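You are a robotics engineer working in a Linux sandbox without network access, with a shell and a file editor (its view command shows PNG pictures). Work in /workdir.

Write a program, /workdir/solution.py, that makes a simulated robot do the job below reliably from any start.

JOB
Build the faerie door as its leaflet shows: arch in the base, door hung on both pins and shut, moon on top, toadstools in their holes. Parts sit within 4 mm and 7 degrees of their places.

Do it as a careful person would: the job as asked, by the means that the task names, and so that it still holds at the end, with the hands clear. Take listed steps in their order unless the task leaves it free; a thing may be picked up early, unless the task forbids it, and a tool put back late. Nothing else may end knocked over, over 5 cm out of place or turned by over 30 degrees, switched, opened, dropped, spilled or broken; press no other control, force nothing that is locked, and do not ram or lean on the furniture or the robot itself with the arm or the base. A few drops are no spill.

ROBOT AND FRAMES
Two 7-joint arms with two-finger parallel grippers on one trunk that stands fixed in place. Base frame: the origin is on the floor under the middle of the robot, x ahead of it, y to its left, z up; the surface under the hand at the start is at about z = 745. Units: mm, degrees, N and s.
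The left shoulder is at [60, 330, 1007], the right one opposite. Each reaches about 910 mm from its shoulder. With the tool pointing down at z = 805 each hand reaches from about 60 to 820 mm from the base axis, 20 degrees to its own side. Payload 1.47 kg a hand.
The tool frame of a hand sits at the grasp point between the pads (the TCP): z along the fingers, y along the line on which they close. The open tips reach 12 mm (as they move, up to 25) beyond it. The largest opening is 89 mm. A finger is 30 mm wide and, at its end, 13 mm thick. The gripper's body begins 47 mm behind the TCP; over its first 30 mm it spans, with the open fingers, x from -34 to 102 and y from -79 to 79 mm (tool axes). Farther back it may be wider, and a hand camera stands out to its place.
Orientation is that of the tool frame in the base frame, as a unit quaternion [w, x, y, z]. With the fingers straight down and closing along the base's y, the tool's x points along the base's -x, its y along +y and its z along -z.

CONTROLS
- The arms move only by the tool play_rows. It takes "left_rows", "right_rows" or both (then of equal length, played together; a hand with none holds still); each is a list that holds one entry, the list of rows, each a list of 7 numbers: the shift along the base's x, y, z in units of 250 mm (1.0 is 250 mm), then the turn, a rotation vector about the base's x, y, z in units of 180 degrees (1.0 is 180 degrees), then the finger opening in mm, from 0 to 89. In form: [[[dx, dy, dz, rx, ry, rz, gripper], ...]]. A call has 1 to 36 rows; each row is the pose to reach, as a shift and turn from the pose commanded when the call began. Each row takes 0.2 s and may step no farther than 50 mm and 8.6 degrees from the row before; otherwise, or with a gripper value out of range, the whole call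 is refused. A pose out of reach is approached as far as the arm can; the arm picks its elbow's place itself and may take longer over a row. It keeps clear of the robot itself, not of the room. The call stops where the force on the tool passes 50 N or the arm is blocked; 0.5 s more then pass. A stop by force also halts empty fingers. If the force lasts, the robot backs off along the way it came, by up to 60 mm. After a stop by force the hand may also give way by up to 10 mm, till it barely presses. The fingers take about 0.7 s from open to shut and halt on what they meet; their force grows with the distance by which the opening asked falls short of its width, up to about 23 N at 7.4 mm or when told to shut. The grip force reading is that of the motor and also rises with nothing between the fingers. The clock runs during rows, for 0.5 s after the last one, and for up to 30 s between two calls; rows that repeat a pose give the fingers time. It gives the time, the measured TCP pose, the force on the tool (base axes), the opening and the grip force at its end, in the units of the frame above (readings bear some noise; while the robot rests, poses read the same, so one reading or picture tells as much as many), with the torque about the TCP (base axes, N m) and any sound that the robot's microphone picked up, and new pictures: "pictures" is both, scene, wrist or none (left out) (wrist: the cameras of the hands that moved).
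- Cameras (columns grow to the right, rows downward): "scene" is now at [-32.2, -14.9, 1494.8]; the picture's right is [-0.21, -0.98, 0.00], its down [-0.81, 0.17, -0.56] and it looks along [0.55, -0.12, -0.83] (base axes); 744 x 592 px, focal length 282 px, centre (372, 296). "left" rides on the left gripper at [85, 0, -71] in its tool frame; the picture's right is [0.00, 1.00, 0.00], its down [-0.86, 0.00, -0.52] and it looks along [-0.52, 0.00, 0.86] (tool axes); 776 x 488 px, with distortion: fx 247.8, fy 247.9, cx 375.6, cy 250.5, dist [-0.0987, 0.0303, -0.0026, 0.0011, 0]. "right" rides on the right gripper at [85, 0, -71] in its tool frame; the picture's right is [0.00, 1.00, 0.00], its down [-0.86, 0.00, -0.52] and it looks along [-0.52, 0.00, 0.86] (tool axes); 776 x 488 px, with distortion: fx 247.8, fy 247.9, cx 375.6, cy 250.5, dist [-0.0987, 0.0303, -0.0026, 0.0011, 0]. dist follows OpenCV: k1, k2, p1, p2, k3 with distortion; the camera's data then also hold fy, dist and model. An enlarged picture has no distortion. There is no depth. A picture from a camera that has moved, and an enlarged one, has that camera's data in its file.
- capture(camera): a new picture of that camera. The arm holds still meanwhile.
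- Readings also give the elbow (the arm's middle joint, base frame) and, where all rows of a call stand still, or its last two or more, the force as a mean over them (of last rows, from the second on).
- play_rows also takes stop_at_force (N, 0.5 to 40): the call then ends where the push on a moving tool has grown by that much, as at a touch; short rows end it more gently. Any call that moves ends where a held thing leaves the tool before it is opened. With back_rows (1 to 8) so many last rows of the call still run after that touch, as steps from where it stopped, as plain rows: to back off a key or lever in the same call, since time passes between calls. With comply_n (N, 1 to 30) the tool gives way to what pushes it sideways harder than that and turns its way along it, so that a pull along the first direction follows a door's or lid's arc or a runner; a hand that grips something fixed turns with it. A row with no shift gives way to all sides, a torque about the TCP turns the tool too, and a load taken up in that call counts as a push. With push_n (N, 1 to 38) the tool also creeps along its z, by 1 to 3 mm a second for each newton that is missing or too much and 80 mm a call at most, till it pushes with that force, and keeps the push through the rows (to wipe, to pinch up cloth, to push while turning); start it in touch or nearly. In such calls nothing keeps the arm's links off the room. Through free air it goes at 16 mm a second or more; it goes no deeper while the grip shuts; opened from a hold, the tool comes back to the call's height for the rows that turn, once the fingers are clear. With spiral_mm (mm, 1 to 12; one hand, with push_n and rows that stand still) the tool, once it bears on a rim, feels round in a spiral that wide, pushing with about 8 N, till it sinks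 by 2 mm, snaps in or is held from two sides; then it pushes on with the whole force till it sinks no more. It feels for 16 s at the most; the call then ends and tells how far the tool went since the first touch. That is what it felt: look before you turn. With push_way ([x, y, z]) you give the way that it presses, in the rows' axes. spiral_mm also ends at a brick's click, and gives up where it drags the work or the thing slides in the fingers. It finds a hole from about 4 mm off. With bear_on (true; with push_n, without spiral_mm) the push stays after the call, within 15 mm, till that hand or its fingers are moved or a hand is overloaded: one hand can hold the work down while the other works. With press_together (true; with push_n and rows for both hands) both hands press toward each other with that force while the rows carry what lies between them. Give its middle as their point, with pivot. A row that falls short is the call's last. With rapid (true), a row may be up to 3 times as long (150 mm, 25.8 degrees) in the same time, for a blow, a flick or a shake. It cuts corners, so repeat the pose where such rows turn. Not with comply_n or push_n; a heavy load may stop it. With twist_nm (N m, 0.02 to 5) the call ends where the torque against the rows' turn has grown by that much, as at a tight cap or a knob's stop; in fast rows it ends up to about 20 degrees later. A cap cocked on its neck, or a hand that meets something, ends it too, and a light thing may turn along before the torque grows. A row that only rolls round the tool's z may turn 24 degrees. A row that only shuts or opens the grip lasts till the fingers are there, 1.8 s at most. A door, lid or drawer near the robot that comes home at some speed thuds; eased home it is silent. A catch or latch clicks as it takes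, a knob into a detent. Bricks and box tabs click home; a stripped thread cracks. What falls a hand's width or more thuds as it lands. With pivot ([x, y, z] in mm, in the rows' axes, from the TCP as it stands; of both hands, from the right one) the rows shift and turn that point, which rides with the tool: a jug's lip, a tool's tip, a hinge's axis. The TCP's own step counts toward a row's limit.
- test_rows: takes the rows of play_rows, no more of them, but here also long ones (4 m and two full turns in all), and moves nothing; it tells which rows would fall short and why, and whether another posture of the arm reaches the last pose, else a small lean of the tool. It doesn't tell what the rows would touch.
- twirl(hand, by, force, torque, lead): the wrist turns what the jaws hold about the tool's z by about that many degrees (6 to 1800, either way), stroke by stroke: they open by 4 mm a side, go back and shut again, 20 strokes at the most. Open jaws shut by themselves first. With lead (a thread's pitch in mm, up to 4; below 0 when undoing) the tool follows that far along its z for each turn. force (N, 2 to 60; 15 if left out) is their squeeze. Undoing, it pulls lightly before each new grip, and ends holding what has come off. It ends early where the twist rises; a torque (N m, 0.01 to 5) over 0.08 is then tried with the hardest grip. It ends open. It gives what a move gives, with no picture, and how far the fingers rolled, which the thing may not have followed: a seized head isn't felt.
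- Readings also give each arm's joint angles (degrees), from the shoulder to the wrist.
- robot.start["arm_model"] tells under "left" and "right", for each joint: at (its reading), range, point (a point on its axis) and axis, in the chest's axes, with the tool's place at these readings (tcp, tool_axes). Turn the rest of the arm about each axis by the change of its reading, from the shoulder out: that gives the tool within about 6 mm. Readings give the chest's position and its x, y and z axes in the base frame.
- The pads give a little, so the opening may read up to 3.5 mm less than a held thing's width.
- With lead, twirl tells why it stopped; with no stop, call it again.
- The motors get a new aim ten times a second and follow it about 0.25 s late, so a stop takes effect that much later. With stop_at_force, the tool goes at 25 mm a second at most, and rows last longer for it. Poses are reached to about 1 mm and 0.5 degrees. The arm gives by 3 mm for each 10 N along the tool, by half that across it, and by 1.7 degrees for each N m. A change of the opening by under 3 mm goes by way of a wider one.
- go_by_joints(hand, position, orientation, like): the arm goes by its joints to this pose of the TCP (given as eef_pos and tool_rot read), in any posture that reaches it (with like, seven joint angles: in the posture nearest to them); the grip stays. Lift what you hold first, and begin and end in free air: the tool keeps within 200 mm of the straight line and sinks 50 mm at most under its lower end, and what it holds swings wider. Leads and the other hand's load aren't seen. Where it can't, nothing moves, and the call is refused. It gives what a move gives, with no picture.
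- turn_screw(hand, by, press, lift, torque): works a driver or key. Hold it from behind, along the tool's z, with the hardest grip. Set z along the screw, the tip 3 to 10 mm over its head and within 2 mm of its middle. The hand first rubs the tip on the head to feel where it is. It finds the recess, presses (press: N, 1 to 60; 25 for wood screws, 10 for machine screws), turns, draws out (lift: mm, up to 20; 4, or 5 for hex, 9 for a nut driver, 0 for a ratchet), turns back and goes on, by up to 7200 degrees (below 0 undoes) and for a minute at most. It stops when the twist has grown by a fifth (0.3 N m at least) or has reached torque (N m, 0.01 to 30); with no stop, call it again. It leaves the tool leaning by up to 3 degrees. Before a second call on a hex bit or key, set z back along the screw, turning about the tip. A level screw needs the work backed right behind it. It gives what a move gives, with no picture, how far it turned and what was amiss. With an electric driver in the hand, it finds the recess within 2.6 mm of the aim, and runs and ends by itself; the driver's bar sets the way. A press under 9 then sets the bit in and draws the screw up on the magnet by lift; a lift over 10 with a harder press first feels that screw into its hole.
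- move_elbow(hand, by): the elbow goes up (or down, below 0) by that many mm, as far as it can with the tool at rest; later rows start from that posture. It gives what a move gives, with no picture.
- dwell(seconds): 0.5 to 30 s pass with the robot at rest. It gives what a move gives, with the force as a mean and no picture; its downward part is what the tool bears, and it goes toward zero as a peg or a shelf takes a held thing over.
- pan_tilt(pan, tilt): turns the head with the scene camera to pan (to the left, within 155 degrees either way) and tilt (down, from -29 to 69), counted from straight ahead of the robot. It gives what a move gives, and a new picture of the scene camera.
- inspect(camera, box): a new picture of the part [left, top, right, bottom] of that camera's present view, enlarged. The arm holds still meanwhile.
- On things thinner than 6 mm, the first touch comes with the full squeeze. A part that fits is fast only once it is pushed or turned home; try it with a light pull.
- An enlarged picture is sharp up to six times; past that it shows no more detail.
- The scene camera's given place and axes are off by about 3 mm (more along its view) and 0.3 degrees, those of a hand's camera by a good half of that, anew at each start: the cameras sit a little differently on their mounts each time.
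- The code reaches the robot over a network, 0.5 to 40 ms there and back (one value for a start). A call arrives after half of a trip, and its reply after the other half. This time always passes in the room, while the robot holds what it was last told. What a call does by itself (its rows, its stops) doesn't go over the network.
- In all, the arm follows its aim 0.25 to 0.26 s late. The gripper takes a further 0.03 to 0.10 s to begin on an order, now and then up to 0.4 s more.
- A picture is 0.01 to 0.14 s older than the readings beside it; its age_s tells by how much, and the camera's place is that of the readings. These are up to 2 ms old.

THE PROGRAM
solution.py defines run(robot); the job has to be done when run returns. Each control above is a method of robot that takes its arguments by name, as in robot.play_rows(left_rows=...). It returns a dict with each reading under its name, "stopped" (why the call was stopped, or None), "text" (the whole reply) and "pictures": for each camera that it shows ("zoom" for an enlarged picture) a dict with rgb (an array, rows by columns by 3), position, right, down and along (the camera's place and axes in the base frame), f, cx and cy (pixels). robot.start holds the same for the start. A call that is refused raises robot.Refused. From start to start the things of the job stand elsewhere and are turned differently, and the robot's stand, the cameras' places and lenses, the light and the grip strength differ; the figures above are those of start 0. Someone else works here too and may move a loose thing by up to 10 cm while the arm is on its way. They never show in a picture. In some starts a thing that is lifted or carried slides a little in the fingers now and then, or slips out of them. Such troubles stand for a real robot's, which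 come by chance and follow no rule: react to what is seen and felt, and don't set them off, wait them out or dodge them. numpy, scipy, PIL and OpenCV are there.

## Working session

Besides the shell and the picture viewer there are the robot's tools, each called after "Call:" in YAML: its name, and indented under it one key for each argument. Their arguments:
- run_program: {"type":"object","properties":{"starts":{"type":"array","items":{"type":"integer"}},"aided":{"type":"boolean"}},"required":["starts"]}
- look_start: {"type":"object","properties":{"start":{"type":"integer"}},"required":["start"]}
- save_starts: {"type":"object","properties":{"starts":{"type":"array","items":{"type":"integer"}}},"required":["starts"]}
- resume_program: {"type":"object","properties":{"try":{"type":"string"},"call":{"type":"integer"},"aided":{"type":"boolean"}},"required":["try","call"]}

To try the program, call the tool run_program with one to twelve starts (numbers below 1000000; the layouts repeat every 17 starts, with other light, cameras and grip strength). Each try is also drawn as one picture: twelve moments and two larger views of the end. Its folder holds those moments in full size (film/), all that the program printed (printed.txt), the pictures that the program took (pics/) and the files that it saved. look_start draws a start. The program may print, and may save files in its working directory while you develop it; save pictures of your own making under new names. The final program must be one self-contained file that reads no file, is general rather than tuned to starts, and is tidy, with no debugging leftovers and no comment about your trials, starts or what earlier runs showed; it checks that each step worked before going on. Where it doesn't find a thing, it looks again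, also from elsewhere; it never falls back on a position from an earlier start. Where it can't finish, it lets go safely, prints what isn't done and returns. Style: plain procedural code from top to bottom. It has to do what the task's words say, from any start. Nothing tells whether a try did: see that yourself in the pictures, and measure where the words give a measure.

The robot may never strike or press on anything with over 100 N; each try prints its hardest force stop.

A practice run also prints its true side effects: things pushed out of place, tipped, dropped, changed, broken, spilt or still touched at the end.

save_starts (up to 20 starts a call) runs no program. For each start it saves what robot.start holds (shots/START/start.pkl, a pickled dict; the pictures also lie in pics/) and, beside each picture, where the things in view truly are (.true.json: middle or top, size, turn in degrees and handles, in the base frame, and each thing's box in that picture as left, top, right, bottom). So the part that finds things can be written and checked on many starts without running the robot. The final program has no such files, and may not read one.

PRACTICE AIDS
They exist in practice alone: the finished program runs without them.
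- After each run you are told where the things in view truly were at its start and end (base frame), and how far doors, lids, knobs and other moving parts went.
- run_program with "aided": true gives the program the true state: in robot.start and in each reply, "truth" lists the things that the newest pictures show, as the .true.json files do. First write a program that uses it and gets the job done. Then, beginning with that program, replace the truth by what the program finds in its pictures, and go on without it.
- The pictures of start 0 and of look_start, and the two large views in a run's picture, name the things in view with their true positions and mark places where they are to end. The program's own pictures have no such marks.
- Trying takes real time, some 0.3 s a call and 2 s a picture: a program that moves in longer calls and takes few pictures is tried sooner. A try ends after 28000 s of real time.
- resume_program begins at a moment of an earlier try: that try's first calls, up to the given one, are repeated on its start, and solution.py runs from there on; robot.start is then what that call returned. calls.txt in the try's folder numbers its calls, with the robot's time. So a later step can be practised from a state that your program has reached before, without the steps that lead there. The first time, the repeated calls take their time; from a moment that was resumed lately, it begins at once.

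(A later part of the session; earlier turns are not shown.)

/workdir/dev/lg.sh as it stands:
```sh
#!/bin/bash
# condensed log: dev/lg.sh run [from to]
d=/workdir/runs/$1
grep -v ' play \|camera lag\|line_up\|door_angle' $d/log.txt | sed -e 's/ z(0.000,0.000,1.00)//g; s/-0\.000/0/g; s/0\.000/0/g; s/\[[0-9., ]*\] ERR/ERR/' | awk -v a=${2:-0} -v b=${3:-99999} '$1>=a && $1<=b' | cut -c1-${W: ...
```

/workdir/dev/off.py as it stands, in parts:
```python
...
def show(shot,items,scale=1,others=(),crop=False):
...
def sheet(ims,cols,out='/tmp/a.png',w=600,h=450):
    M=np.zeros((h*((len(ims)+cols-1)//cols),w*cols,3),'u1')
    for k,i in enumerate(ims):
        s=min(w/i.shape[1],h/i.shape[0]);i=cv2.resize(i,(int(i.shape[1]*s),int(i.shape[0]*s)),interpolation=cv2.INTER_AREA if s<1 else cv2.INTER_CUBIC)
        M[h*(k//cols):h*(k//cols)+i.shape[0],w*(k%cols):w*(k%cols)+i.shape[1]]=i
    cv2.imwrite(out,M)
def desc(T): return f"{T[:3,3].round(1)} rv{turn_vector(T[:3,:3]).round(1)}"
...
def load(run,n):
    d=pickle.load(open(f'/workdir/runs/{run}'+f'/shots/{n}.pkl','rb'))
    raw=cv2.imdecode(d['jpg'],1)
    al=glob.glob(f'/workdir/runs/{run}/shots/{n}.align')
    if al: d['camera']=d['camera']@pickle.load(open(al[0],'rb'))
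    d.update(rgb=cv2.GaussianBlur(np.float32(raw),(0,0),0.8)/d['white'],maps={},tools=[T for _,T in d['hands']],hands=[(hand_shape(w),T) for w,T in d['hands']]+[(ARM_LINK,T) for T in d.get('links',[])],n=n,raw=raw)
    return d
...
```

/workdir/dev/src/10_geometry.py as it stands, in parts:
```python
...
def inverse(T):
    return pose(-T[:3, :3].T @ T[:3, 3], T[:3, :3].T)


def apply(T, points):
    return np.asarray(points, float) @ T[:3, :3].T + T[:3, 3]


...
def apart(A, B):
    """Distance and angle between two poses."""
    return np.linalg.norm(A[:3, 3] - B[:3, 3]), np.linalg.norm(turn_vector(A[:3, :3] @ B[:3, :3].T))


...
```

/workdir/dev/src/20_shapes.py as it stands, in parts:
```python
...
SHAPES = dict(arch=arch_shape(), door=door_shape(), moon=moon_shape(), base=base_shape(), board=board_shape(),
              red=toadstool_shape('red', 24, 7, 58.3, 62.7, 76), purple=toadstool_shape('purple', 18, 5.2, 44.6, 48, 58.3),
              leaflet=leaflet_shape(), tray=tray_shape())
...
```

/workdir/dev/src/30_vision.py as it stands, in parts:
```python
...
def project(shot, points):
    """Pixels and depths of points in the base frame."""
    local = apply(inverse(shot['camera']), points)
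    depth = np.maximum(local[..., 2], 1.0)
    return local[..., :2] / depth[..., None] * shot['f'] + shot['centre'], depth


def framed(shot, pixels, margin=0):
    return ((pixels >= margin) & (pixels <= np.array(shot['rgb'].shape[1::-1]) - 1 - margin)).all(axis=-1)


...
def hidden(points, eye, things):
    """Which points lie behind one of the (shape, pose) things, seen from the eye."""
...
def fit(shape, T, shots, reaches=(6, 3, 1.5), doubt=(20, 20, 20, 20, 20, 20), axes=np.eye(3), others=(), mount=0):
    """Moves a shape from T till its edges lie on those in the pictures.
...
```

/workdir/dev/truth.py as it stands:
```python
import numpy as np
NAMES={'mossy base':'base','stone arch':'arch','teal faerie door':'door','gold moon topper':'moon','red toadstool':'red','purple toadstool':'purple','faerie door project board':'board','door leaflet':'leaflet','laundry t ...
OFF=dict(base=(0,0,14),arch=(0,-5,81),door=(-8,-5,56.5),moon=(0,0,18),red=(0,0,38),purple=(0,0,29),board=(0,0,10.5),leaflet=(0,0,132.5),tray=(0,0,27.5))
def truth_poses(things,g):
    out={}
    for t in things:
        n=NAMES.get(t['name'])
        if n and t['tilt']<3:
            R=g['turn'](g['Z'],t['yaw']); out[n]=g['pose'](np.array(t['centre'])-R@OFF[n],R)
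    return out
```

```bash
cd /workdir && python3 dev/stat.py 019 | cut -c1-330; W=190 dev/lg.sh 019_start31 | sed -n '7,95p'
```

```text
019_start25 survey |arch:r(0,0,0) ok[2.4] |door:r(0,0,0) ok[2.4] shut_door |moon:r(1,0,180) ok[3.] |red:r(0,0,0) ok[2.8] |purple:r(0,-10,180) ok[2.5] left[]
019_start26 survey |arch:l(0,-20,0) ok[2.5] |door:l(0,0,0) ok[2.6] shut_door |moon:r(2,0,0) ok[2.6] |red:r(0,0,0) ok[2.8] |purple:r(0,0,180) ok[2.8] left[]
019_start27 survey |arch:r(0,0,0) MISS[16.2] ok[2.9] |door:r(0,0,0) ok[2.2] shut_door |moon:r(2,0,0) MISS[9.9] ok[2.2] |red:r(0,-10,0) ok[2.4] |purple:r(0,0,0) ok[3.] left[]
019_start28 survey |arch:l(0,0,0) ok[3.2] |door:l(0,0,0) slid(5mm,0d) ok[2.8] shut_door |moon:r(2,0,0) MISS[10.1] ok[2.] |red:r(0,10,180) ok[3.3] |purple:l(0,0,0) ok[2.4] left[]
019_start29 survey |arch:r(0,0,0) slid(15mm,0d) ok[2.9] |door:r(0,0,0) ok[2.7] shut_door |moon:r(2,0,180) ok[2.1] |red:r(0,10,180) ok[2.4] |purple:r(0,0,180) ok[2.7] left[]
019_start30 survey |arch:l(0,0,0) slid(23mm,0d) ok[1.6] |door:r(0,0,0) ok[2.6] shut_door |moon:l(2,0,180) MISS[9.8] ok[2.6] |red:r(0,0,180) ok[2.9] |purple:r(0,-10,180) ok[2.9] left[]
019_start31 survey |arch:r(0,0,0) !!the arch is not where it was survey survey survey survey !!the arch is not to be found survey survey survey survey survey !!the arch is not to be found survey survey survey survey survey !!the arch is not to be found survey survey survey survey survey !!the arch is not to be found survey surve
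019_start32 survey |arch:l(0,0,0) ok[1.9] |door:l(0,0,0) slid(4mm,0d) ok[3.2] shut_door |moon:r(2,0,180) ok[1.6] |red:r(1,-80,180) ok[2.7] |purple:l(0,0,0) slid(3mm,3d) ok[2.7] left[]
019_start33 survey |arch:l(0,0,0) MISS[16.] ok[2.7] |door:l(0,0,0) ok[2.5] shut_door |moon:r(2,20,0) ok[2.4] |red:r(0,0,0) ok[2.4] |purple:l(0,0,180) ok[3.3] left[]
019_start34 survey |arch:r(0,0,0) ok[2.8] |door:r(0,0,0) ok[2.1] shut_door |moon:r(2,0,180) ok[2.2] |red:r(0,-10,0) ok[2.4] |purple:r(0,-10,180) ok[2.5] left[]
 26   68s  calibration_views -> [[#6,#7,#8,#9],<544.5,-177.1,754.5 yaw-6.7 z(0,0,1.00)>]
 26   68s  survey 
 34   91s   measure base [#10,#11,#12] <544.8,-176.5,754.0 yaw-6.7 z(0,0,1.00)> sure 0.61 moved [0.6 0. ] 
 34   92s   measure board [#10,#11,#12] <417.0,-39.6,745.0 yaw-89.6 z(0,0,1.00)> sure 0.52 moved [1.9 0.4] 
 38   96s   align base [1.3 1.1 3.7] [0.36, -0.04, 0.03] 0.71
 38   96s   search_flat leaflet -> [<731.4,179.0,745.0 yaw-86.6 z(0,0,1.00)>,0.37] (0.2s)
 38   96s   measure door [#10,#11,#12,#13] <376.3,90.3,753.5 yaw-90.0 z(0.005,0,1.00)> sure 0.42 moved [1.7 0.3] 
 38   98s   search red -> [<499.5,-45.6,754.3 yaw-169.4 z(0.053,-0.061,1.00)>,0.39] (1.8s)
 38   99s   search purple -> [<389.0,15.3,753.6 yaw100.7 z(0.013,0.025,1.00)>,0.49] (1.5s)
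 38  101s   search moon -> [<250.9,-76.4,744.6 yaw58.3 z(-0.003,0.002,1.00)>,0.35] (2.0s)
 38  101s   measure arch [#10,#11,#12,#13] <486.5,89.9,755.9 yaw-90.4 z(0,-0.002,1.00)> sure 0.51 moved [2.8 0.4] 
 38  101s  fit_part arch 
 38  101s   locate arch 
 43  113s    measure arch [#14,#15] <486.8,90.9,754.1 yaw-89.9 z(-0.002,0.008,1.00)> sure 0.67 moved [2.1 0.8] 
 43  113s    measure arch [#14,#15] <486.8,91.0,754.1 yaw90.1 z(-0.002,0.008,1.00)> sure 0.58 moved [2.1 0.8] 
 43  114s    plan_move arch -> [right,grasp(0, 0, 0)c5<0.0,0.0,141.7 yaw180.0 z(0,0,-1.00)>,goal(base<0.0,32.0,13.7 yaw0.0>)] (1.1s)
 43  114s   next_move arch -> [arch,right,grasp(0, 0, 0)c5<0.0,0.0,141.7 yaw180.0 z(0,0,-1.00)>,goal(base<0.0,32.0,13.7 yaw0.0>)] (1.1s)
 43  114s   take right arch grasp(0, 0, 0)c5<0.0,0.0,141.7 yaw180.0 z(0,0,-1.00)> 
 48  123s    measure arch [#16] <486.8,89.2,754.1 yaw-89.8 z(-0.002,0.008,1.00)> sure 0.02 moved [1.8 0.1] 
 48  123s    !! take the arch is not where it was
 48  123s   recover 
 49  124s   locate arch 
 53  132s    measure arch [#17,#18] <487.1,90.4,753.9 yaw-89.8 z(-0.001,-0.003,1.00)> sure 0.01 moved [0.6 0.7] 
 53  132s    measure arch [#17,#18] <487.1,90.5,753.9 yaw90.2 z(-0.001,-0.004,1.00)> sure 0.01 moved [0.6 0.7] 
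 53  134s    search arch -> [<380.2,28.6,853.2 yaw25.7 z(-0.321,0.654,-0.68)>,0.06] (2.0s)
 53  134s    survey 
 60  147s     measure base [#19,#20,#21] <544.6,-176.1,754.0 yaw-6.8 z(0,0,1.00)> sure 0.00 moved [0.5 0.1] 
 60  147s     search_flat base -> [<811.2,-336.6,754.0 yaw-110.8 z(0,0,1.00)>,0.00] (0.3s)
 60  148s     measure board [#19,#20,#21] <417.3,-39.1,745.0 yaw-89.6 z(0,0,1.00)> sure 0.01 moved [0.5 0. ] 
 60  148s     search_flat board -> [<613.1,-99.0,745.0 yaw-90.4 z(0,0,1.00)>,0.00] (0.3s)
 64  154s     align base [1.3 0.9 0.6] [0.05, -0.07, -0.01] 0.7
 64  154s     search_flat leaflet -> [<731.4,178.9,745.0 yaw-86.6 z(0,0,1.00)>,0.36] (0.1s)
 64  155s     measure door [#19,#20,#21,#22] <376.8,90.0,752.3 yaw-89.4 z(0.002,-0.003,1.00)> sure 0.56 moved [1.3 0.6] 
 64  155s     measure red [#19,#20,#21,#22] <496.6,-45.2,752.5 yaw-169.2 z(0.106,-0.074,0.99)> sure 0.47 moved [3.5 3.2] 
 64  155s     measure purple [#19,#20,#21,#22] <390.8,15.2,752.7 yaw100.7 z(-0.016,0.017,1.00)> sure 0.59 moved [2.  1.8] 
 64  155s     measure moon [#19,#20,#21,#22] <251.7,-76.1,744.6 yaw58.8 z(-0.014,-0.010,1.00)> sure 0.14 moved [0.9 1.1] 
 64  156s     search moon -> [<251.7,-76.0,744.6 yaw58.9 z(-0.015,-0.010,1.00)>,0.13] (1.5s)
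 64  157s     measure arch [#19,#20,#21,#22] <486.6,90.1,753.3 yaw-90.3 z(0.014,-0.003,1.00)> sure 0.15 moved [1.2 1.2] 
 64  160s     search arch -> [<139.6,-387.6,886.5 yaw95.0 z(-0.154,-0.842,0.52)>,0.21] (3.3s)
 69  178s    measure arch [#23,#24] <145.0,-382.2,892.5 yaw93.2 z(-0.196,-0.870,0.45)> sure 0.00 moved [9.7 5. ] 
 69  179s    measure arch [#23,#24] <143.4,-386.8,890.0 yaw-84.2 z(-0.182,-0.805,0.56)> sure 0.00 moved [5.2 4. ] 
 69  180s    search arch -> [<192.1,-336.0,806.8 yaw0.6 z(0.004,-1.000,-0.00)>,0.34] (1.4s)
 73  196s    measure arch [#25,#26] <197.3,-337.2,818.4 yaw24.5 z(-0.015,-0.999,-0.03)> sure 0.00 moved [12.8  6.5] 
 73  196s    measure arch [#25,#26] <195.2,-337.0,815.4 yaw-178.2 z(0,-1.000,-0.00)> sure 0.00 moved [9.1 5.6] 
 73  196s    search arch -> [<275.2,-190.7,878.8 yaw-88.5 z(-0.312,-0.633,-0.71)>,0.20] (0.5s)
 73  196s    survey 
 81  223s     measure base [#27,#28,#29] <545.0,-176.5,754.0 yaw-6.6 z(0,0,1.00)> sure 0.00 moved [0.2 0.1] 
 81  223s     search_flat base -> [<281.8,429.8,754.0 yaw-87.5>,0.00] (0.2s)
 81  223s     measure board [#27,#28,#29] <417.2,-39.7,745.0 yaw-89.7 z(0,0,1.00)> sure 0.01 moved [0.2 0.1] 
 81  224s     search_flat board -> [<660.8,-62.4,745.0 yaw-72.4 z(0,0,1.00)>,0.00] (0.3s)
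 85  231s     align base [ 0.1  0.2 -0.5] [0.01, -0.0, -0.05] 0.71
 85  231s     search_flat leaflet -> [<731.4,179.1,745.0 yaw-86.6 z(0,0,1.00)>,0.37] (0.2s)
 85  231s     measure door [#27,#28,#29,#30] <376.2,89.8,753.0 yaw-89.9 z(0.004,-0.004,1.00)> sure 0.47 moved [0.9 0.4] 
 85  231s     measure red [#27,#28,#29,#30] <502.1,-43.3,753.9 yaw-169.7 z(0.015,-0.097,1.00)> sure 0.36 moved [6.  5.4] 
 85  234s     search red -> [<502.2,-43.3,753.8 yaw101.0 z(0.014,-0.098,1.00)>,0.36] (2.7s)
 85  234s     measure purple [#27,#28,#29,#30] <389.0,15.6,753.6 yaw100.7 z(0.007,0.006,1.00)> sure 0.42 moved [2.  1.5] 
 85  236s     search moon -> [<251.4,-76.4,745.3 yaw59.3 z(-0.030,-0.017,1.00)>,0.09] (1.2s)
 85  236s     measure arch [#27,#28,#29,#30] <194.4,-342.4,805.6 yaw53.8 z(-0.115,-0.986,-0.12)> sure 0.00 moved [ 6.9 11.2] 
 85  239s     search arch -> [<437.0,-392.3,921.3 yaw41.7 z(0.285,-0.898,-0.34)>,0.13] (3.3s)
 85  239s    survey 
 92  258s     measure base [#31,#32,#33] <544.8,-176.1,754.0 yaw-6.6 z(0,0,1.00)> sure 0.00 moved [0.4 0.1] 
 92  258s     search_flat base -> [<216.8,487.7,754.0 yaw69.6 z(0,0,1.00)>,0.00] (0.3s)
 92  259s     measure board [#31,#32,#33] <417.3,-39.2,745.0 yaw-89.7 z(0,0,1.00)> sure 0.01 moved [0.5 0.1] 
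 92  259s     search_flat board -> [<586.2,63.4,745.0 yaw-18.4 z(0,0,1.00)>,0.00] (0.3s)
 96  266s     align base [-0.5 -0.3  0.2] [-0.03, 0.01, -0.03] 0.73
 96  266s     search_flat leaflet -> [<730.5,179.3,745.0 yaw-86.5 z(0,0,1.00)>,0.37] (0.1s)
 96  266s     measure door [#31,#32,#33,#34] <376.2,90.3,752.3 yaw-89.9 z(0.005,-0.005,1.00)> sure 0.54 moved [0.9 0.1] 
 96  266s     measure red [#31,#32,#33,#34] <496.1,-45.5,752.9 yaw101.1 z(0.112,-0.065,0.99)> sure 0.51 moved [6.6 5.9] 
 96  267s     measure purple [#31,#32,#33,#34] <389.3,15.8,752.7 yaw100.7 z(0.012,0.004,1.00)> sure 0.67 moved [1.  0.3] 
 96  269s     search moon -> [<250.5,-76.8,744.8 yaw57.5 z(0.013,-0.003,1.00)>,0.12] (2.0s)
 96  272s     search arch -> [<414.6,121.6,738.3 yaw-160.4 z(-0.049,-0.991,-0.13)>,0.05] (3.5s)
 96  272s    survey 
103  290s     measure base [#35,#36,#37] <544.7,-176.2,754.0 yaw-6.8 z(0,0,1.00)> sure 0.00 moved [0.4 0.1] 
103  290s     search_flat base -> [<763.8,401.3,754.0 yaw-23.8>,0.00] (0.2s)
103  290s     measure board [#35,#36,#37] <417.3,-39.1,745.0 yaw-89.7 z(0,0,1.00)> sure 0.01 moved [0.5 0.1] 
103  290s     search_flat board -> [<590.3,60.7,745.0 yaw-16.4 z(0,0,1.00)>,0.00] (0.2s)
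107  297s     align base [0.1 0.7 0.1] [0.04, 0.02, -0.02] 0.71
107  297s     search_flat leaflet -> [<730.4,179.3,745.0 yaw-86.5 z(0,0,1.00)>,0.34] (0.2s)
107  298s     measure door [#35,#36,#37,#38] <375.7,90.3,752.7 yaw-90.0 z(0.010,-0.006,1.00)> sure 0.49 moved [0.6 0.4] 
107  298s     measure red [#35,#36,#37,#38] <495.7,-46.4,752.3 yaw101.2 z(0.119,-0.052,0.99)> sure 0.50 moved [1.2 0.9] 
107  298s     measure purple [#35,#36,#37,#38] <386.6,19.8,753.5 yaw100.3 z(0.069,-0.080,0.99)> sure 0.56 moved [4.9 5.8] 
107  300s     search moon -> [<251.0,-76.3,745.4 yaw-122.2 z(0.006,-0.001,1.00)>,0.14] (1.8s)
107  304s     search arch -> [<695.6,32.7,800.9 yaw-38.4 z(0.536,0.217,-0.82)>,0.05] (3.7s)
107  304s    !! locate the arch is not to be found
107  304s   recover 
107  304s   locate arch 
107  304s    survey 
114  319s     measure base [#39,#40,#41] <544.9,-175.7,754.0 yaw-6.5 z(0,0,1.00)> sure 0.00 moved [0.8 0.2] 
114  320s     search_flat base -> [<710.9,459.0,754.0 yaw-58.9>,0.00] (0.2s)
```

View /workdir/runs/019_start31/film.png

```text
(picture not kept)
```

```bash
cd /workdir && cat > /tmp/t.py <<'E'
exec(open('/workdir/dev/off.py').read())
ims=[]
for n in (2,3,6,16,19,10):
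    s=load('019_start31',n);print(n,s['cam'],s['white'])
    ims.append(s['raw'][...,::-1].copy())
sheet(ims,3,w=460,h=300)
import os
for run in sorted(os.listdir('runs')):
    if run<'016': continue
    W={}
    for n in range(1,16):
        if os.path.exists(f'runs/{run}/shots/{n}.pkl'):
            d=pickle.load(open(f'runs/{run}/shots/{n}.pkl','rb'));W[d['cam']]=d['white']
    print(run,{k[0]:v.round().astype(int).tolist() for k,v in W.items()})
E
python3 /tmp/t.py
```

```text
2 right [254.38 235.57 199.23]
3 right [254.38 235.57 199.23]
6 left [126.12 126.19 127.44]
16 right [254.38 235.57 199.23]
19 right [254.38 235.57 199.23]
10 left [126.12 126.19 127.44]
016_start1 {'s': [157, 158, 160], 'r': [153, 159, 163], 'l': [154, 147, 140]}
016_start11 {'s': [149, 149, 150], 'r': [160, 159, 157], 'l': [138, 135, 129]}
016_start14 {'s': [147, 142, 139], 'r': [138, 137, 134], 'l': [124, 122, 119]}
016_start15 {'s': [122, 125, 128], 'r': [145, 142, 143], 'l': [109, 105, 104]}
016_start16 {'s': [137, 132, 126], 'r': [139, 142, 141], 'l': [149, 150, 145]}
016_start5 {'s': [123, 124, 118], 'r': [113, 108, 101], 'l': [128, 118, 108]}
016_start6 {'s': [160, 162, 164], 'r': [145, 151, 155], 'l': [137, 141, 143]}
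016_start7 {'s': [158, 161, 161], 'r': [113, 116, 119], 'l': [122, 123, 126]}
017_start0 {'s': [127, 130, 128], 'r': [127, 125, 120], 'l': [104, 102, 98]}
017_start10 {'s': [123, 120, 124], 'r': [92, 91, 93], 'l': [110, 121, 127]}
017_start12 {'s': [168, 166, 160], 'r': [157, 157, 153], 'l': [145, 142, 135]}
017_start13 {'s': [112, 108, 106], 'r': [111, 115, 120], 'l': [110, 113, 116]}
017_start2 {'s': [146, 141, 140], 'r': [151, 155, 160], 'l': [147, 150, 151]}
017_start4 {'s': [153, 165, 170], 'r': [143, 145, 147], 'l': [136, 140, 140]}
017_start8 {'s': [155, 154, 152], 'r': [131, 132, 129], 'l': [139, 141, 137]}
017_start9 {'s': [147, 140, 125], 'r': [117, 115, 106], 'l': [149, 146, 133]}
018_start17 {'s': [184, 184, 181], 'r': [146, 151, 148], 'l': [160, 166, 165]}
018_start18 {'s': [131, 130, 127], 'r': [130, 128, 124], 'l': [137, 138, 136]}
018_start19 {'s': [179, 181, 178], 'r': [131, 131, 129], 'l': [134, 133, 133]}
018_start20 {'s': [108, 108, 109], 'r': [135, 134, 142], 'l': [145, 147, 152]}
018_start21 {'s': [123, 125, 129], 'r': [132, 139, 146], 'l': [143, 144, 148]}
018_start22 {'s': [116, 113, 110], 'r': [129, 126, 121], 'l': [121, 118, 112]}
018_start23 {'s': [185, 178, 176], 'r': [141, 138, 139], 'l': [222, 214, 213]}
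018_start24 {'s': [143, 140, 138], 'r': [135, 146, 148], 'l': [111, 110, 108]}
019_start25 {'s': [173, 169, 166], 'r': [148, 142, 138], 'l': [155, 151, 149]}
019_start26 {'s': [141, 141, 138], 'r': [121, 123, 122], 'l': [140, 138, 132]}
019_start27 {'s': [131, 128, 124], 'r': [104, 102, 95], 'l': [132, 129, 125]}
019_start28 {'s': [120, 121, 117], 'r': [132, 139, 140], 'l': [122, 121, 117]}
019_start29 {'s': [155, 158, 155], 'r': [134, 139, 139], 'l': [150, 148, 144]}
019_start30 {'s': [110, 115, 119], 'r': [138, 142, 146], 'l': [126, 132, 133]}
019_start31 {'s': [141, 142, 144], 'r': [254, 236, 199], 'l': [126, 126, 127]}
019_start32 {'s': [129, 123, 114], 'r': [147, 147, 148], 'l': [145, 147, 144]}
019_start33 {'s': [137, 133, 126], 'r': [167, 162, 151], 'l': [151, 149, 140]}
019_start34 {'s': [171, 173, 170], 'r': [138, 138, 137], 'l': [121, 119, 115]}
```

View /tmp/a.png

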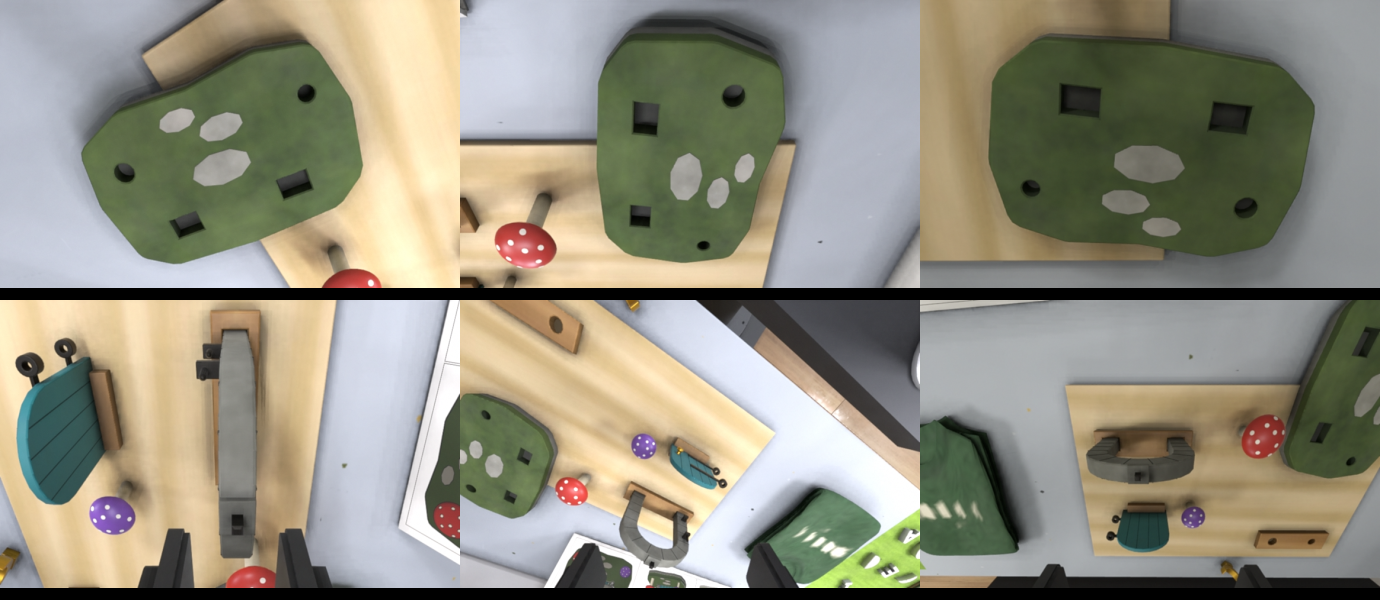

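```bash
cd /workdir && cat > /tmp/t.py <<'E'
exec(open('/workdir/dev/off.py').read())
import os
def tc(s):
    W=s['world'];grid=apply(W['table'],[(x,y,0) for x in range(-330,331,10) for y in range(-200,201,10)])
    things=[(SHAPES[n],W[n]) for n in ('board','base') if n in W]+s['hands']
    px=project(s,grid)[0];ok=framed(s,px);ok[ok]=~hidden(grid[ok],s['camera'][:3,3],things)
    if ok.sum()<5: return None,ok.sum()
    u,v=np.rint(px[ok]).astype(int).T;c=s['raw'][v,u].astype(float)
    g=c.min(1)/(c.max(1)+1);c=c[g>=min(.75,np.percentile(g,85))]
    return np.median(c[c.sum(1)>=np.percentile(c.sum(1),40)],0),ok.sum()
for run in ['019_start31','018_start23','019_start27','019_start33','017_start10','018_start17','016_start5']:
    out={}
    for n in range(1,34):
        s=load(run,n);c,k=tc(s)
        if k>40: out.setdefault((s['cam'][0],int(s['white'][1])),[]).append(f"{n}:{c[1]:.0f}/{c[0]/c[2]:.2f}({k})")
    for k,v in out.items(): print(run,k,*v[:12])
E
python3 /tmp/t.py
```

```text
019_start31 ('s', 141) 1:143/0.97(2747) 13:169/0.96(1347) 22:169/0.96(1347) 30:169/0.96(1347)
019_start31 ('r', 235) 2:187/0.91(100) 3:184/0.92(341) 4:171/0.92(103) 5:195/0.91(231) 16:209/0.91(195) 17:235/0.91(237) 18:212/0.91(378) 19:242/0.93(749) 20:184/0.91(744) 21:191/0.91(825) 24:202/0.92(254) 27:213/0.91(920)
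019_start31 ('l', 126) 6:134/0.97(95) 7:138/0.97(174) 8:132/0.97(295) 9:126/0.97(194) 10:165/0.97(1007) 11:162/0.97(1072) 12:152/0.97(792) 14:151/0.97(391) 15:166/0.96(496)
018_start23 ('s', 178) 1:178/1.05(2747) 13:204/1.04(1324) 19:170/1.05(244) 22:171/1.05(251) 31:174/1.04(236)
018_start23 ('r', 138) 2:139/1.01(109) 3:131/1.02(297) 4:154/1.01(292) 5:157/1.01(183) 16:162/1.02(198) 17:152/1.01(247) 18:156/1.02(346) 21:151/1.01(305) 24:148/1.02(287) 25:141/1.02(152) 26:192/1.01(215) 27:167/1.01(160)
018_start23 ('l', 213) 6:214/1.04(298) 7:213/1.03(194) 8:199/1.04(257) 9:217/1.03(186) 10:233/1.03(735) 11:194/1.04(717) 12:213/1.04(1117) 14:208/1.03(411) 15:223/1.03(525) 20:199/1.04(299) 23:193/1.04(316) 32:181/1.04(314)
019_start27 ('s', 128) 1:127/1.06(2747) 13:157/1.04(1335) 19:127/1.05(256) 23:128/1.05(258) 27:127/1.04(249) 30:127/1.05(266)
019_start27 ('r', 102) 2:104/1.04(82) 3:132/1.05(349) 4:144/1.04(250) 5:132/1.04(215) 16:147/1.04(189) 17:134/1.04(286) 18:137/1.04(332) 21:133/1.04(280) 22:128/1.04(318) 25:132/1.04(282) 26:142/1.04(331) 29:134/1.04(303)
019_start27 ('l', 129) 6:129/1.06(264) 7:146/1.05(214) 8:125/1.06(335) 9:138/1.05(219) 10:159/1.05(938) 11:137/1.06(669) 12:146/1.05(966) 14:138/1.05(419) 15:157/1.05(499) 20:120/1.07(244) 24:128/1.06(255) 28:135/1.06(248)
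019_start33 ('s', 133) 1:135/1.08(2747) 13:166/1.07(1349) 19:151/1.06(164) 23:149/1.06(163) 27:149/1.07(164) 30:151/1.06(164)
019_start33 ('r', 161) 2:166/1.11(120) 3:146/1.12(178) 4:168/1.10(237) 5:181/1.11(92) 20:180/1.11(444) 24:191/1.11(398) 28:190/1.11(436) 31:204/1.10(323)
019_start33 ('l', 149) 6:149/1.08(146) 7:157/1.07(107) 8:154/1.07(99) 9:167/1.07(128) 10:194/1.07(754) 11:154/1.07(765) 12:165/1.08(840) 14:172/1.07(413) 15:174/1.07(489) 16:179/1.08(151) 17:164/1.07(187) 18:165/1.07(689)
017_start10 ('s', 119) 1:119/0.99(2747) 13:154/0.97(1335) 20:154/0.98(1334) 29:156/0.98(1335)
017_start10 ('r', 91) 2:92/0.98(88) 3:117/0.97(361) 4:121/0.98(254) 5:119/0.98(214) 16:131/0.97(187) 17:143/0.98(1144) 18:151/0.98(1090) 19:128/0.98(773) 21:131/0.97(182) 22:133/0.98(599) 23:151/0.97(229) 24:138/0.99(228)
017_start10 ('l', 120) 6:120/0.85(283) 7:127/0.85(220) 8:121/0.86(350) 9:126/0.85(225) 10:140/0.86(933) 11:115/0.86(669) 12:157/0.88(968) 14:132/0.87(423) 15:165/0.86(493)
018_start17 ('s', 184) 1:184/1.01(2747) 13:203/1.01(1221) 19:176/1.01(111) 22:174/1.00(109) 25:176/1.00(113)
018_start17 ('r', 150) 2:153/0.99(177) 3:158/0.99(180) 4:170/0.99(156) 5:164/0.99(77) 14:190/0.99(612) 15:183/0.98(264) 16:168/0.99(194) 17:167/0.99(128) 18:164/0.99(196) 21:156/0.99(191) 24:173/0.99(162) 27:164/0.99(114)
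018_start17 ('l', 165) 6:164/0.96(104) 7:184/0.95(84) 8:184/0.96(69) 9:174/0.96(69) 10:192/0.96(835) 11:181/0.96(838) 12:205/0.97(936) 20:163/0.96(257) 23:176/0.95(266) 26:167/0.95(294)
016_start5 ('s', 124) 1:125/1.03(2747) 13:150/1.03(1350) 19:126/1.02(278) 22:124/1.03(252) 31:125/1.03(219)
016_start5 ('r', 108) 2:109/1.12(241) 3:117/1.12(208) 4:118/1.13(350) 5:110/1.12(219) 16:118/1.12(182) 17:111/1.12(282) 18:114/1.12(365) 21:116/1.12(330) 24:113/1.12(296) 25:116/1.13(444) 26:134/1.12(178) 27:147/1.11(307)
016_start5 ('l', 117) 6:117/1.19(359) 7:106/1.19(246) 8:122/1.19(375) 9:118/1.19(227) 10:130/1.18(1059) 11:127/1.18(1097) 12:115/1.19(796) 14:119/1.18(457) 15:134/1.18(495) 20:117/1.19(311) 23:112/1.20(318) 32:110/1.19(306)
```

```bash
cd /workdir && grep -c "search_flat board" runs/01[6-9]*/log.txt | grep -v ":1$"; grep -v play runs/018_start20/log.txt | head -12 | cut -c1-160; cat > /tmp/t.py <<'E'
exec(open('/workdir/dev/off.py').read())
for ns in ((2,3,4,5),(6,7,8,9)):
    shots=[load('018_start20',n) for n in ns];W=shots[0]['world'];print([s['cam'] for s in shots])
    if shots[0]['cam']=='scene': continue
    T,_,c=fit(SHAPES['base'],W['base'],shots,(16,8,4,2,1.5,1),(20,20,20,.005,.005,20),mount=1)
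    print(desc(W['base']),desc(T),desc(c),[round(fit(SHAPES['base'],T,[dict(s,camera=s['camera']@c)],(1.5,),(.001,)*6)[1],2) for s in shots])
    sheet([show(dict(s,camera=s['camera']@c),[(SHAPES['base'],T)]) for s in shots],2,w=600,h=380)
E
python3 /tmp/t.py
```

```text
runs/016_start15/log.txt:2
runs/016_start6/log.txt:2
runs/016_start7/log.txt:3
runs/017_start0/log.txt:3
runs/017_start4/log.txt:2
runs/018_start20/log.txt:2
runs/019_start25/log.txt:2
runs/019_start31/log.txt:41
runs/019_start34/log.txt:2
  4    8s  search_flat board -> [<427.5,-29.9,745.0 yaw-89.4 z(0.000,0.000,1.00)>,0.43] (0.1s)
  4    8s  search_flat base -> [<506.8,-141.7,754.0 yaw126.8 z(-0.000,0.000,1.00)>,0.66] (0.1s)
  4    8s  search_flat leaflet -> [<736.8,162.9,745.0 yaw-89.9 z(-0.000,0.000,1.00)>,0.40] (0.1s)
  4    8s  calibration_views right 
 18   39s   search_flat board -> [<427.5,-29.8,745.0 yaw-89.4 z(0.000,0.000,1.00)>,0.52] (0.1s)
 18   39s   search_flat base -> [<506.9,-141.7,754.0 yaw126.8 z(-0.000,0.000,1.00)>,0.64] (0.1s)
 18   39s   search_flat leaflet -> [<736.3,163.1,745.0 yaw-89.7 z(-0.000,0.000,1.00)>,0.34] (0.1s)
 28   71s  calibration_views -> [[#7,#8,#9,#10],<504.3,-143.7,754.7 yaw126.6 z(-0.000,0.000,1.00)>]
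 28   71s  calibration_views left 
 41  105s  calibration_views -> [[#11,#12,#13,#14],<504.4,-142.9,753.5 yaw126.6 z(-0.000,0.000,1.00)>]
 41  106s  survey 
 49  120s   measure board [#15,#16,#17] <424.0,-31.7,745.0 yaw-89.4 z(-0.000,0.000,1.00)> sure 0.40 moved [4. 0.] 
['right', 'right', 'right', 'right']
[ 506.8 -141.7  754. ] rv[ -0.   -0.  126.8] [ 503.9 -144.6  755.9] rv[ -0.    0.  126.4] [-4.   1.8 -0.7] rv[-0.   0.2  0.1] [0.87, 0.1, 0.83, 0.72]
['scene', 'right', 'right', 'right']
```

View /tmp/a.png

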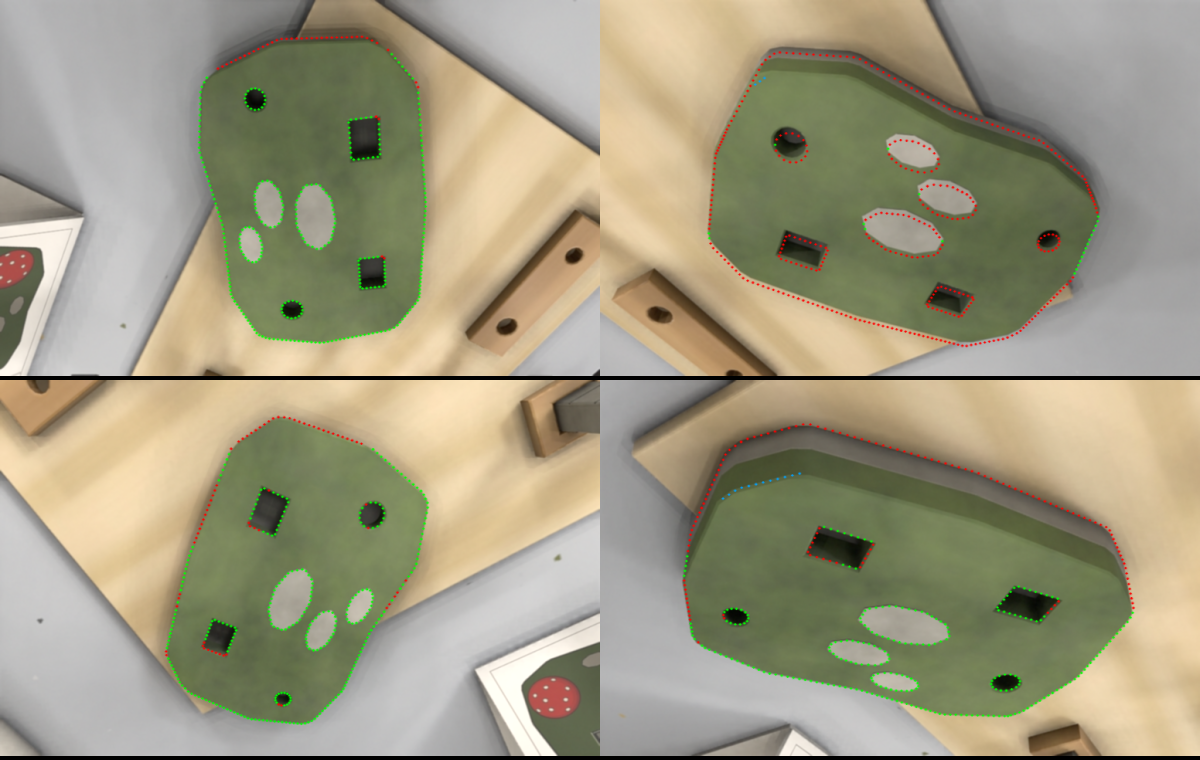

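```bash
cd /workdir && head -20 runs/018_start20/calls.txt | cut -c1-200; head -16 runs/018_start20/log.txt | grep play | cut -c1-200; ls runs/018_start20/pics | head; cat runs/018_start20/pics/$(ls runs/018_start20/pics | grep json | sed -n 6p) | head -c 900
```

```text
1 5.5 s go_by_joints
2 10.5 s go_by_joints
3 11.6 s pan_tilt
4 11.6 s inspect
5 14.0 s go_by_joints
6 15.9 s play_rows
7 15.9 s inspect
8 22.9 s play_rows
9 22.9 s inspect
10 29.6 s play_rows
11 29.6 s inspect
12 37.6 s play_rows
13 41.5 s play_rows
14 41.5 s inspect
15 42.8 s play_rows
16 43.9 s go_by_joints
17 44.9 s pan_tilt
18 45.0 s inspect
19 47.4 s go_by_joints
20 49.3 s play_rows
  6   10s   play r 7 <524.8,-169.1,1002.4 yaw-60.0 z(0.000,0.000,-1.00)> e [ 0.2 -1.1 -0.1] 0.4 F [-0.4 -0.1 -0.8] w 88.8 q [ 23   3  -4 107   0  70  79]   
  8   16s   play r 31 <551.0,-71.5,987.5 yaw60.0 z(-0.129,-0.224,-0.97)> e [0.2 0.3 0.9] 0.4 F [0.3 0.4 0.3] w 88.8 q [ 26  29   8  73 -10  92 -26]   
 10   23s   play r 30 <484.8,-132.4,1002.4 yaw150.0 z(0.000,0.000,-1.00)> e [-0.6  0.3 -0.5] 0.3 F [-0.2  0.  -0.1] w 88.8 q [  11   -2   14  113    1   69 -125]   
 13   33s   play r 53 <419.7,-303.8,996.2 yaw-120.0 z(0.250,0.433,-0.87)> e [-0.5 -0.2 -1.3] 0.2 F [-0.6 -0.5  1.2] w 88.8 q [-26 -32  12 146  40  63  87]   
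 15   36s   play r 3 <414.2,-312.8,1012.3 yaw-120.2 z(0.250,0.436,-0.86)> e [ 0.8 -1.3  0.8] 0.0 F [ 0.4 -0.2  0. ] w 88.8 q [-26 -33  10 144  39  67  88]   
 20   43s   play r 7 <524.9,-169.2,1002.4 yaw-60.0 z(0.000,0.000,-1.00)> e [ 1.6 -1.4 -0.9] 0.3 F [ 0.3 -0.4 -0.4] w 88.8 q [ 22   3  -4 107   0  69  79]   
 22   49s   play r 31 <551.1,-71.6,987.6 yaw60.0 z(-0.129,-0.224,-0.97)> e [-1.6  0.2  0.3] 0.3 F [-0.2 -0.6  0.1] w 88.8 q [ 26  28   8  75 -10  91 -26]   
 24   55s   play r 30 <484.9,-132.5,1002.4 yaw150.0 z(0.000,0.000,-1.00)> e [0.6 0.7 0.9] 0.4 F [-0.7  0.1  0.1] w 88.8 q [  11   -2   14  113    0   69 -125]   
 27   70s   play r 53 <419.8,-303.8,996.2 yaw-120.0 z(0.250,0.433,-0.87)> e [ 0.7  0.  -0.6] 0.2 F [ 0.3 -0.5  0. ] w 88.8 q [-26 -32  12 146  40  63  87]   
000_left.json
000_left.png
000_right.json
000_right.png
000_scene.json
000_scene.png
004_scene.json
004_scene.png
005_zoom.json
005_zoom.png
{"position": [567.6, -242.7, 1073.5], "right": [-0.8671, -0.498, 0.0048], "down": [-0.4246, 0.7441, 0.5157], "along": [-0.2604, 0.4453, -0.8567], "f": 630.1, "cx": 399.1, "cy": 382.4, "age_s": 0.114}
```

```bash
cd /workdir && cat > /tmp/t.py <<'E'
exec(open('/workdir/dev/off.py').read())
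run='018_start20'
T0=load(run,16)['world']['base'];M=load(run,22)
for n in (2,3,4,5,7,8,9,10,11,12,13,14):
    s=load(run,n);h=('left','right').index(s['cam'])
    m=[load(run,k) for k in range(15,24)];m=[x for x in m if x['cam']==s['cam']][0]['mount']
    s['camera']=s['tools'][h]@m
    T,q,_=fit(SHAPES['base'],T0,[s],(8,4,2,1.5,1),(20,20,.01,.002,.002,10))
    print(n,s['cam'],(T-T0)[:3,3].round(1),round(apart(T,T0)[1],2),round(q,2),(inverse(s['mount'])@m)[:3,3].round(1))
E
python3 /tmp/t.py
```

```text
Traceback (most recent call last):
  File "/tmp/t.py", line 6, in <module>
    m=[load(run,k) for k in range(15,24)];m=[x for x in m if x['cam']==s['cam']][0]['mount']
                                            ~~~~~~~~~~~~~~~~~~~~~~~~~~~~~~~~~~~~^^^
IndexError: list index out of range
```

```bash
cd /workdir && sed -i 's/range(15,24)/range(15,40)/' /tmp/t.py && python3 /tmp/t.py
```

```text
2 right [-1.2 -2.  -0. ] 0.1 0.85 [-2.4  1.3  1.5]
3 right [ 1.1 -0.1 -0. ] 0.02 0.75 [-2.4  1.3  1.5]
4 right [-0.1 -1.1 -0. ] 0.14 0.84 [-2.4  1.3  1.5]
5 right [ 0.  -0.7  0. ] 0.01 0.8 [-2.4  1.3  1.5]
7 right [-0. -1. -0.] 0.03 0.88 [-2.4  1.3  1.5]
8 right [-0.2 -0.8 -0. ] 0.04 0.78 [-2.4  1.3  1.5]
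9 right [-0.2 -0.7  0. ] 0.07 0.85 [-2.4  1.3  1.5]
10 right [-0.  -0.8  0. ] 0.05 0.8 [-2.4  1.3  1.5]
11 left [ 0.2 -0.2 -0. ] 0.03 0.81 [-1.2 -0.4  0.5]
12 left [-0.7  0.5 -0. ] 0.02 0.76 [-1.2 -0.4  0.5]
13 left [ 0.1 -0.   0. ] 0.08 0.77 [-1.2 -0.4  0.5]
14 left [-0.1  0.2  0. ] 0.03 0.77 [-1.2 -0.4  0.5]
```

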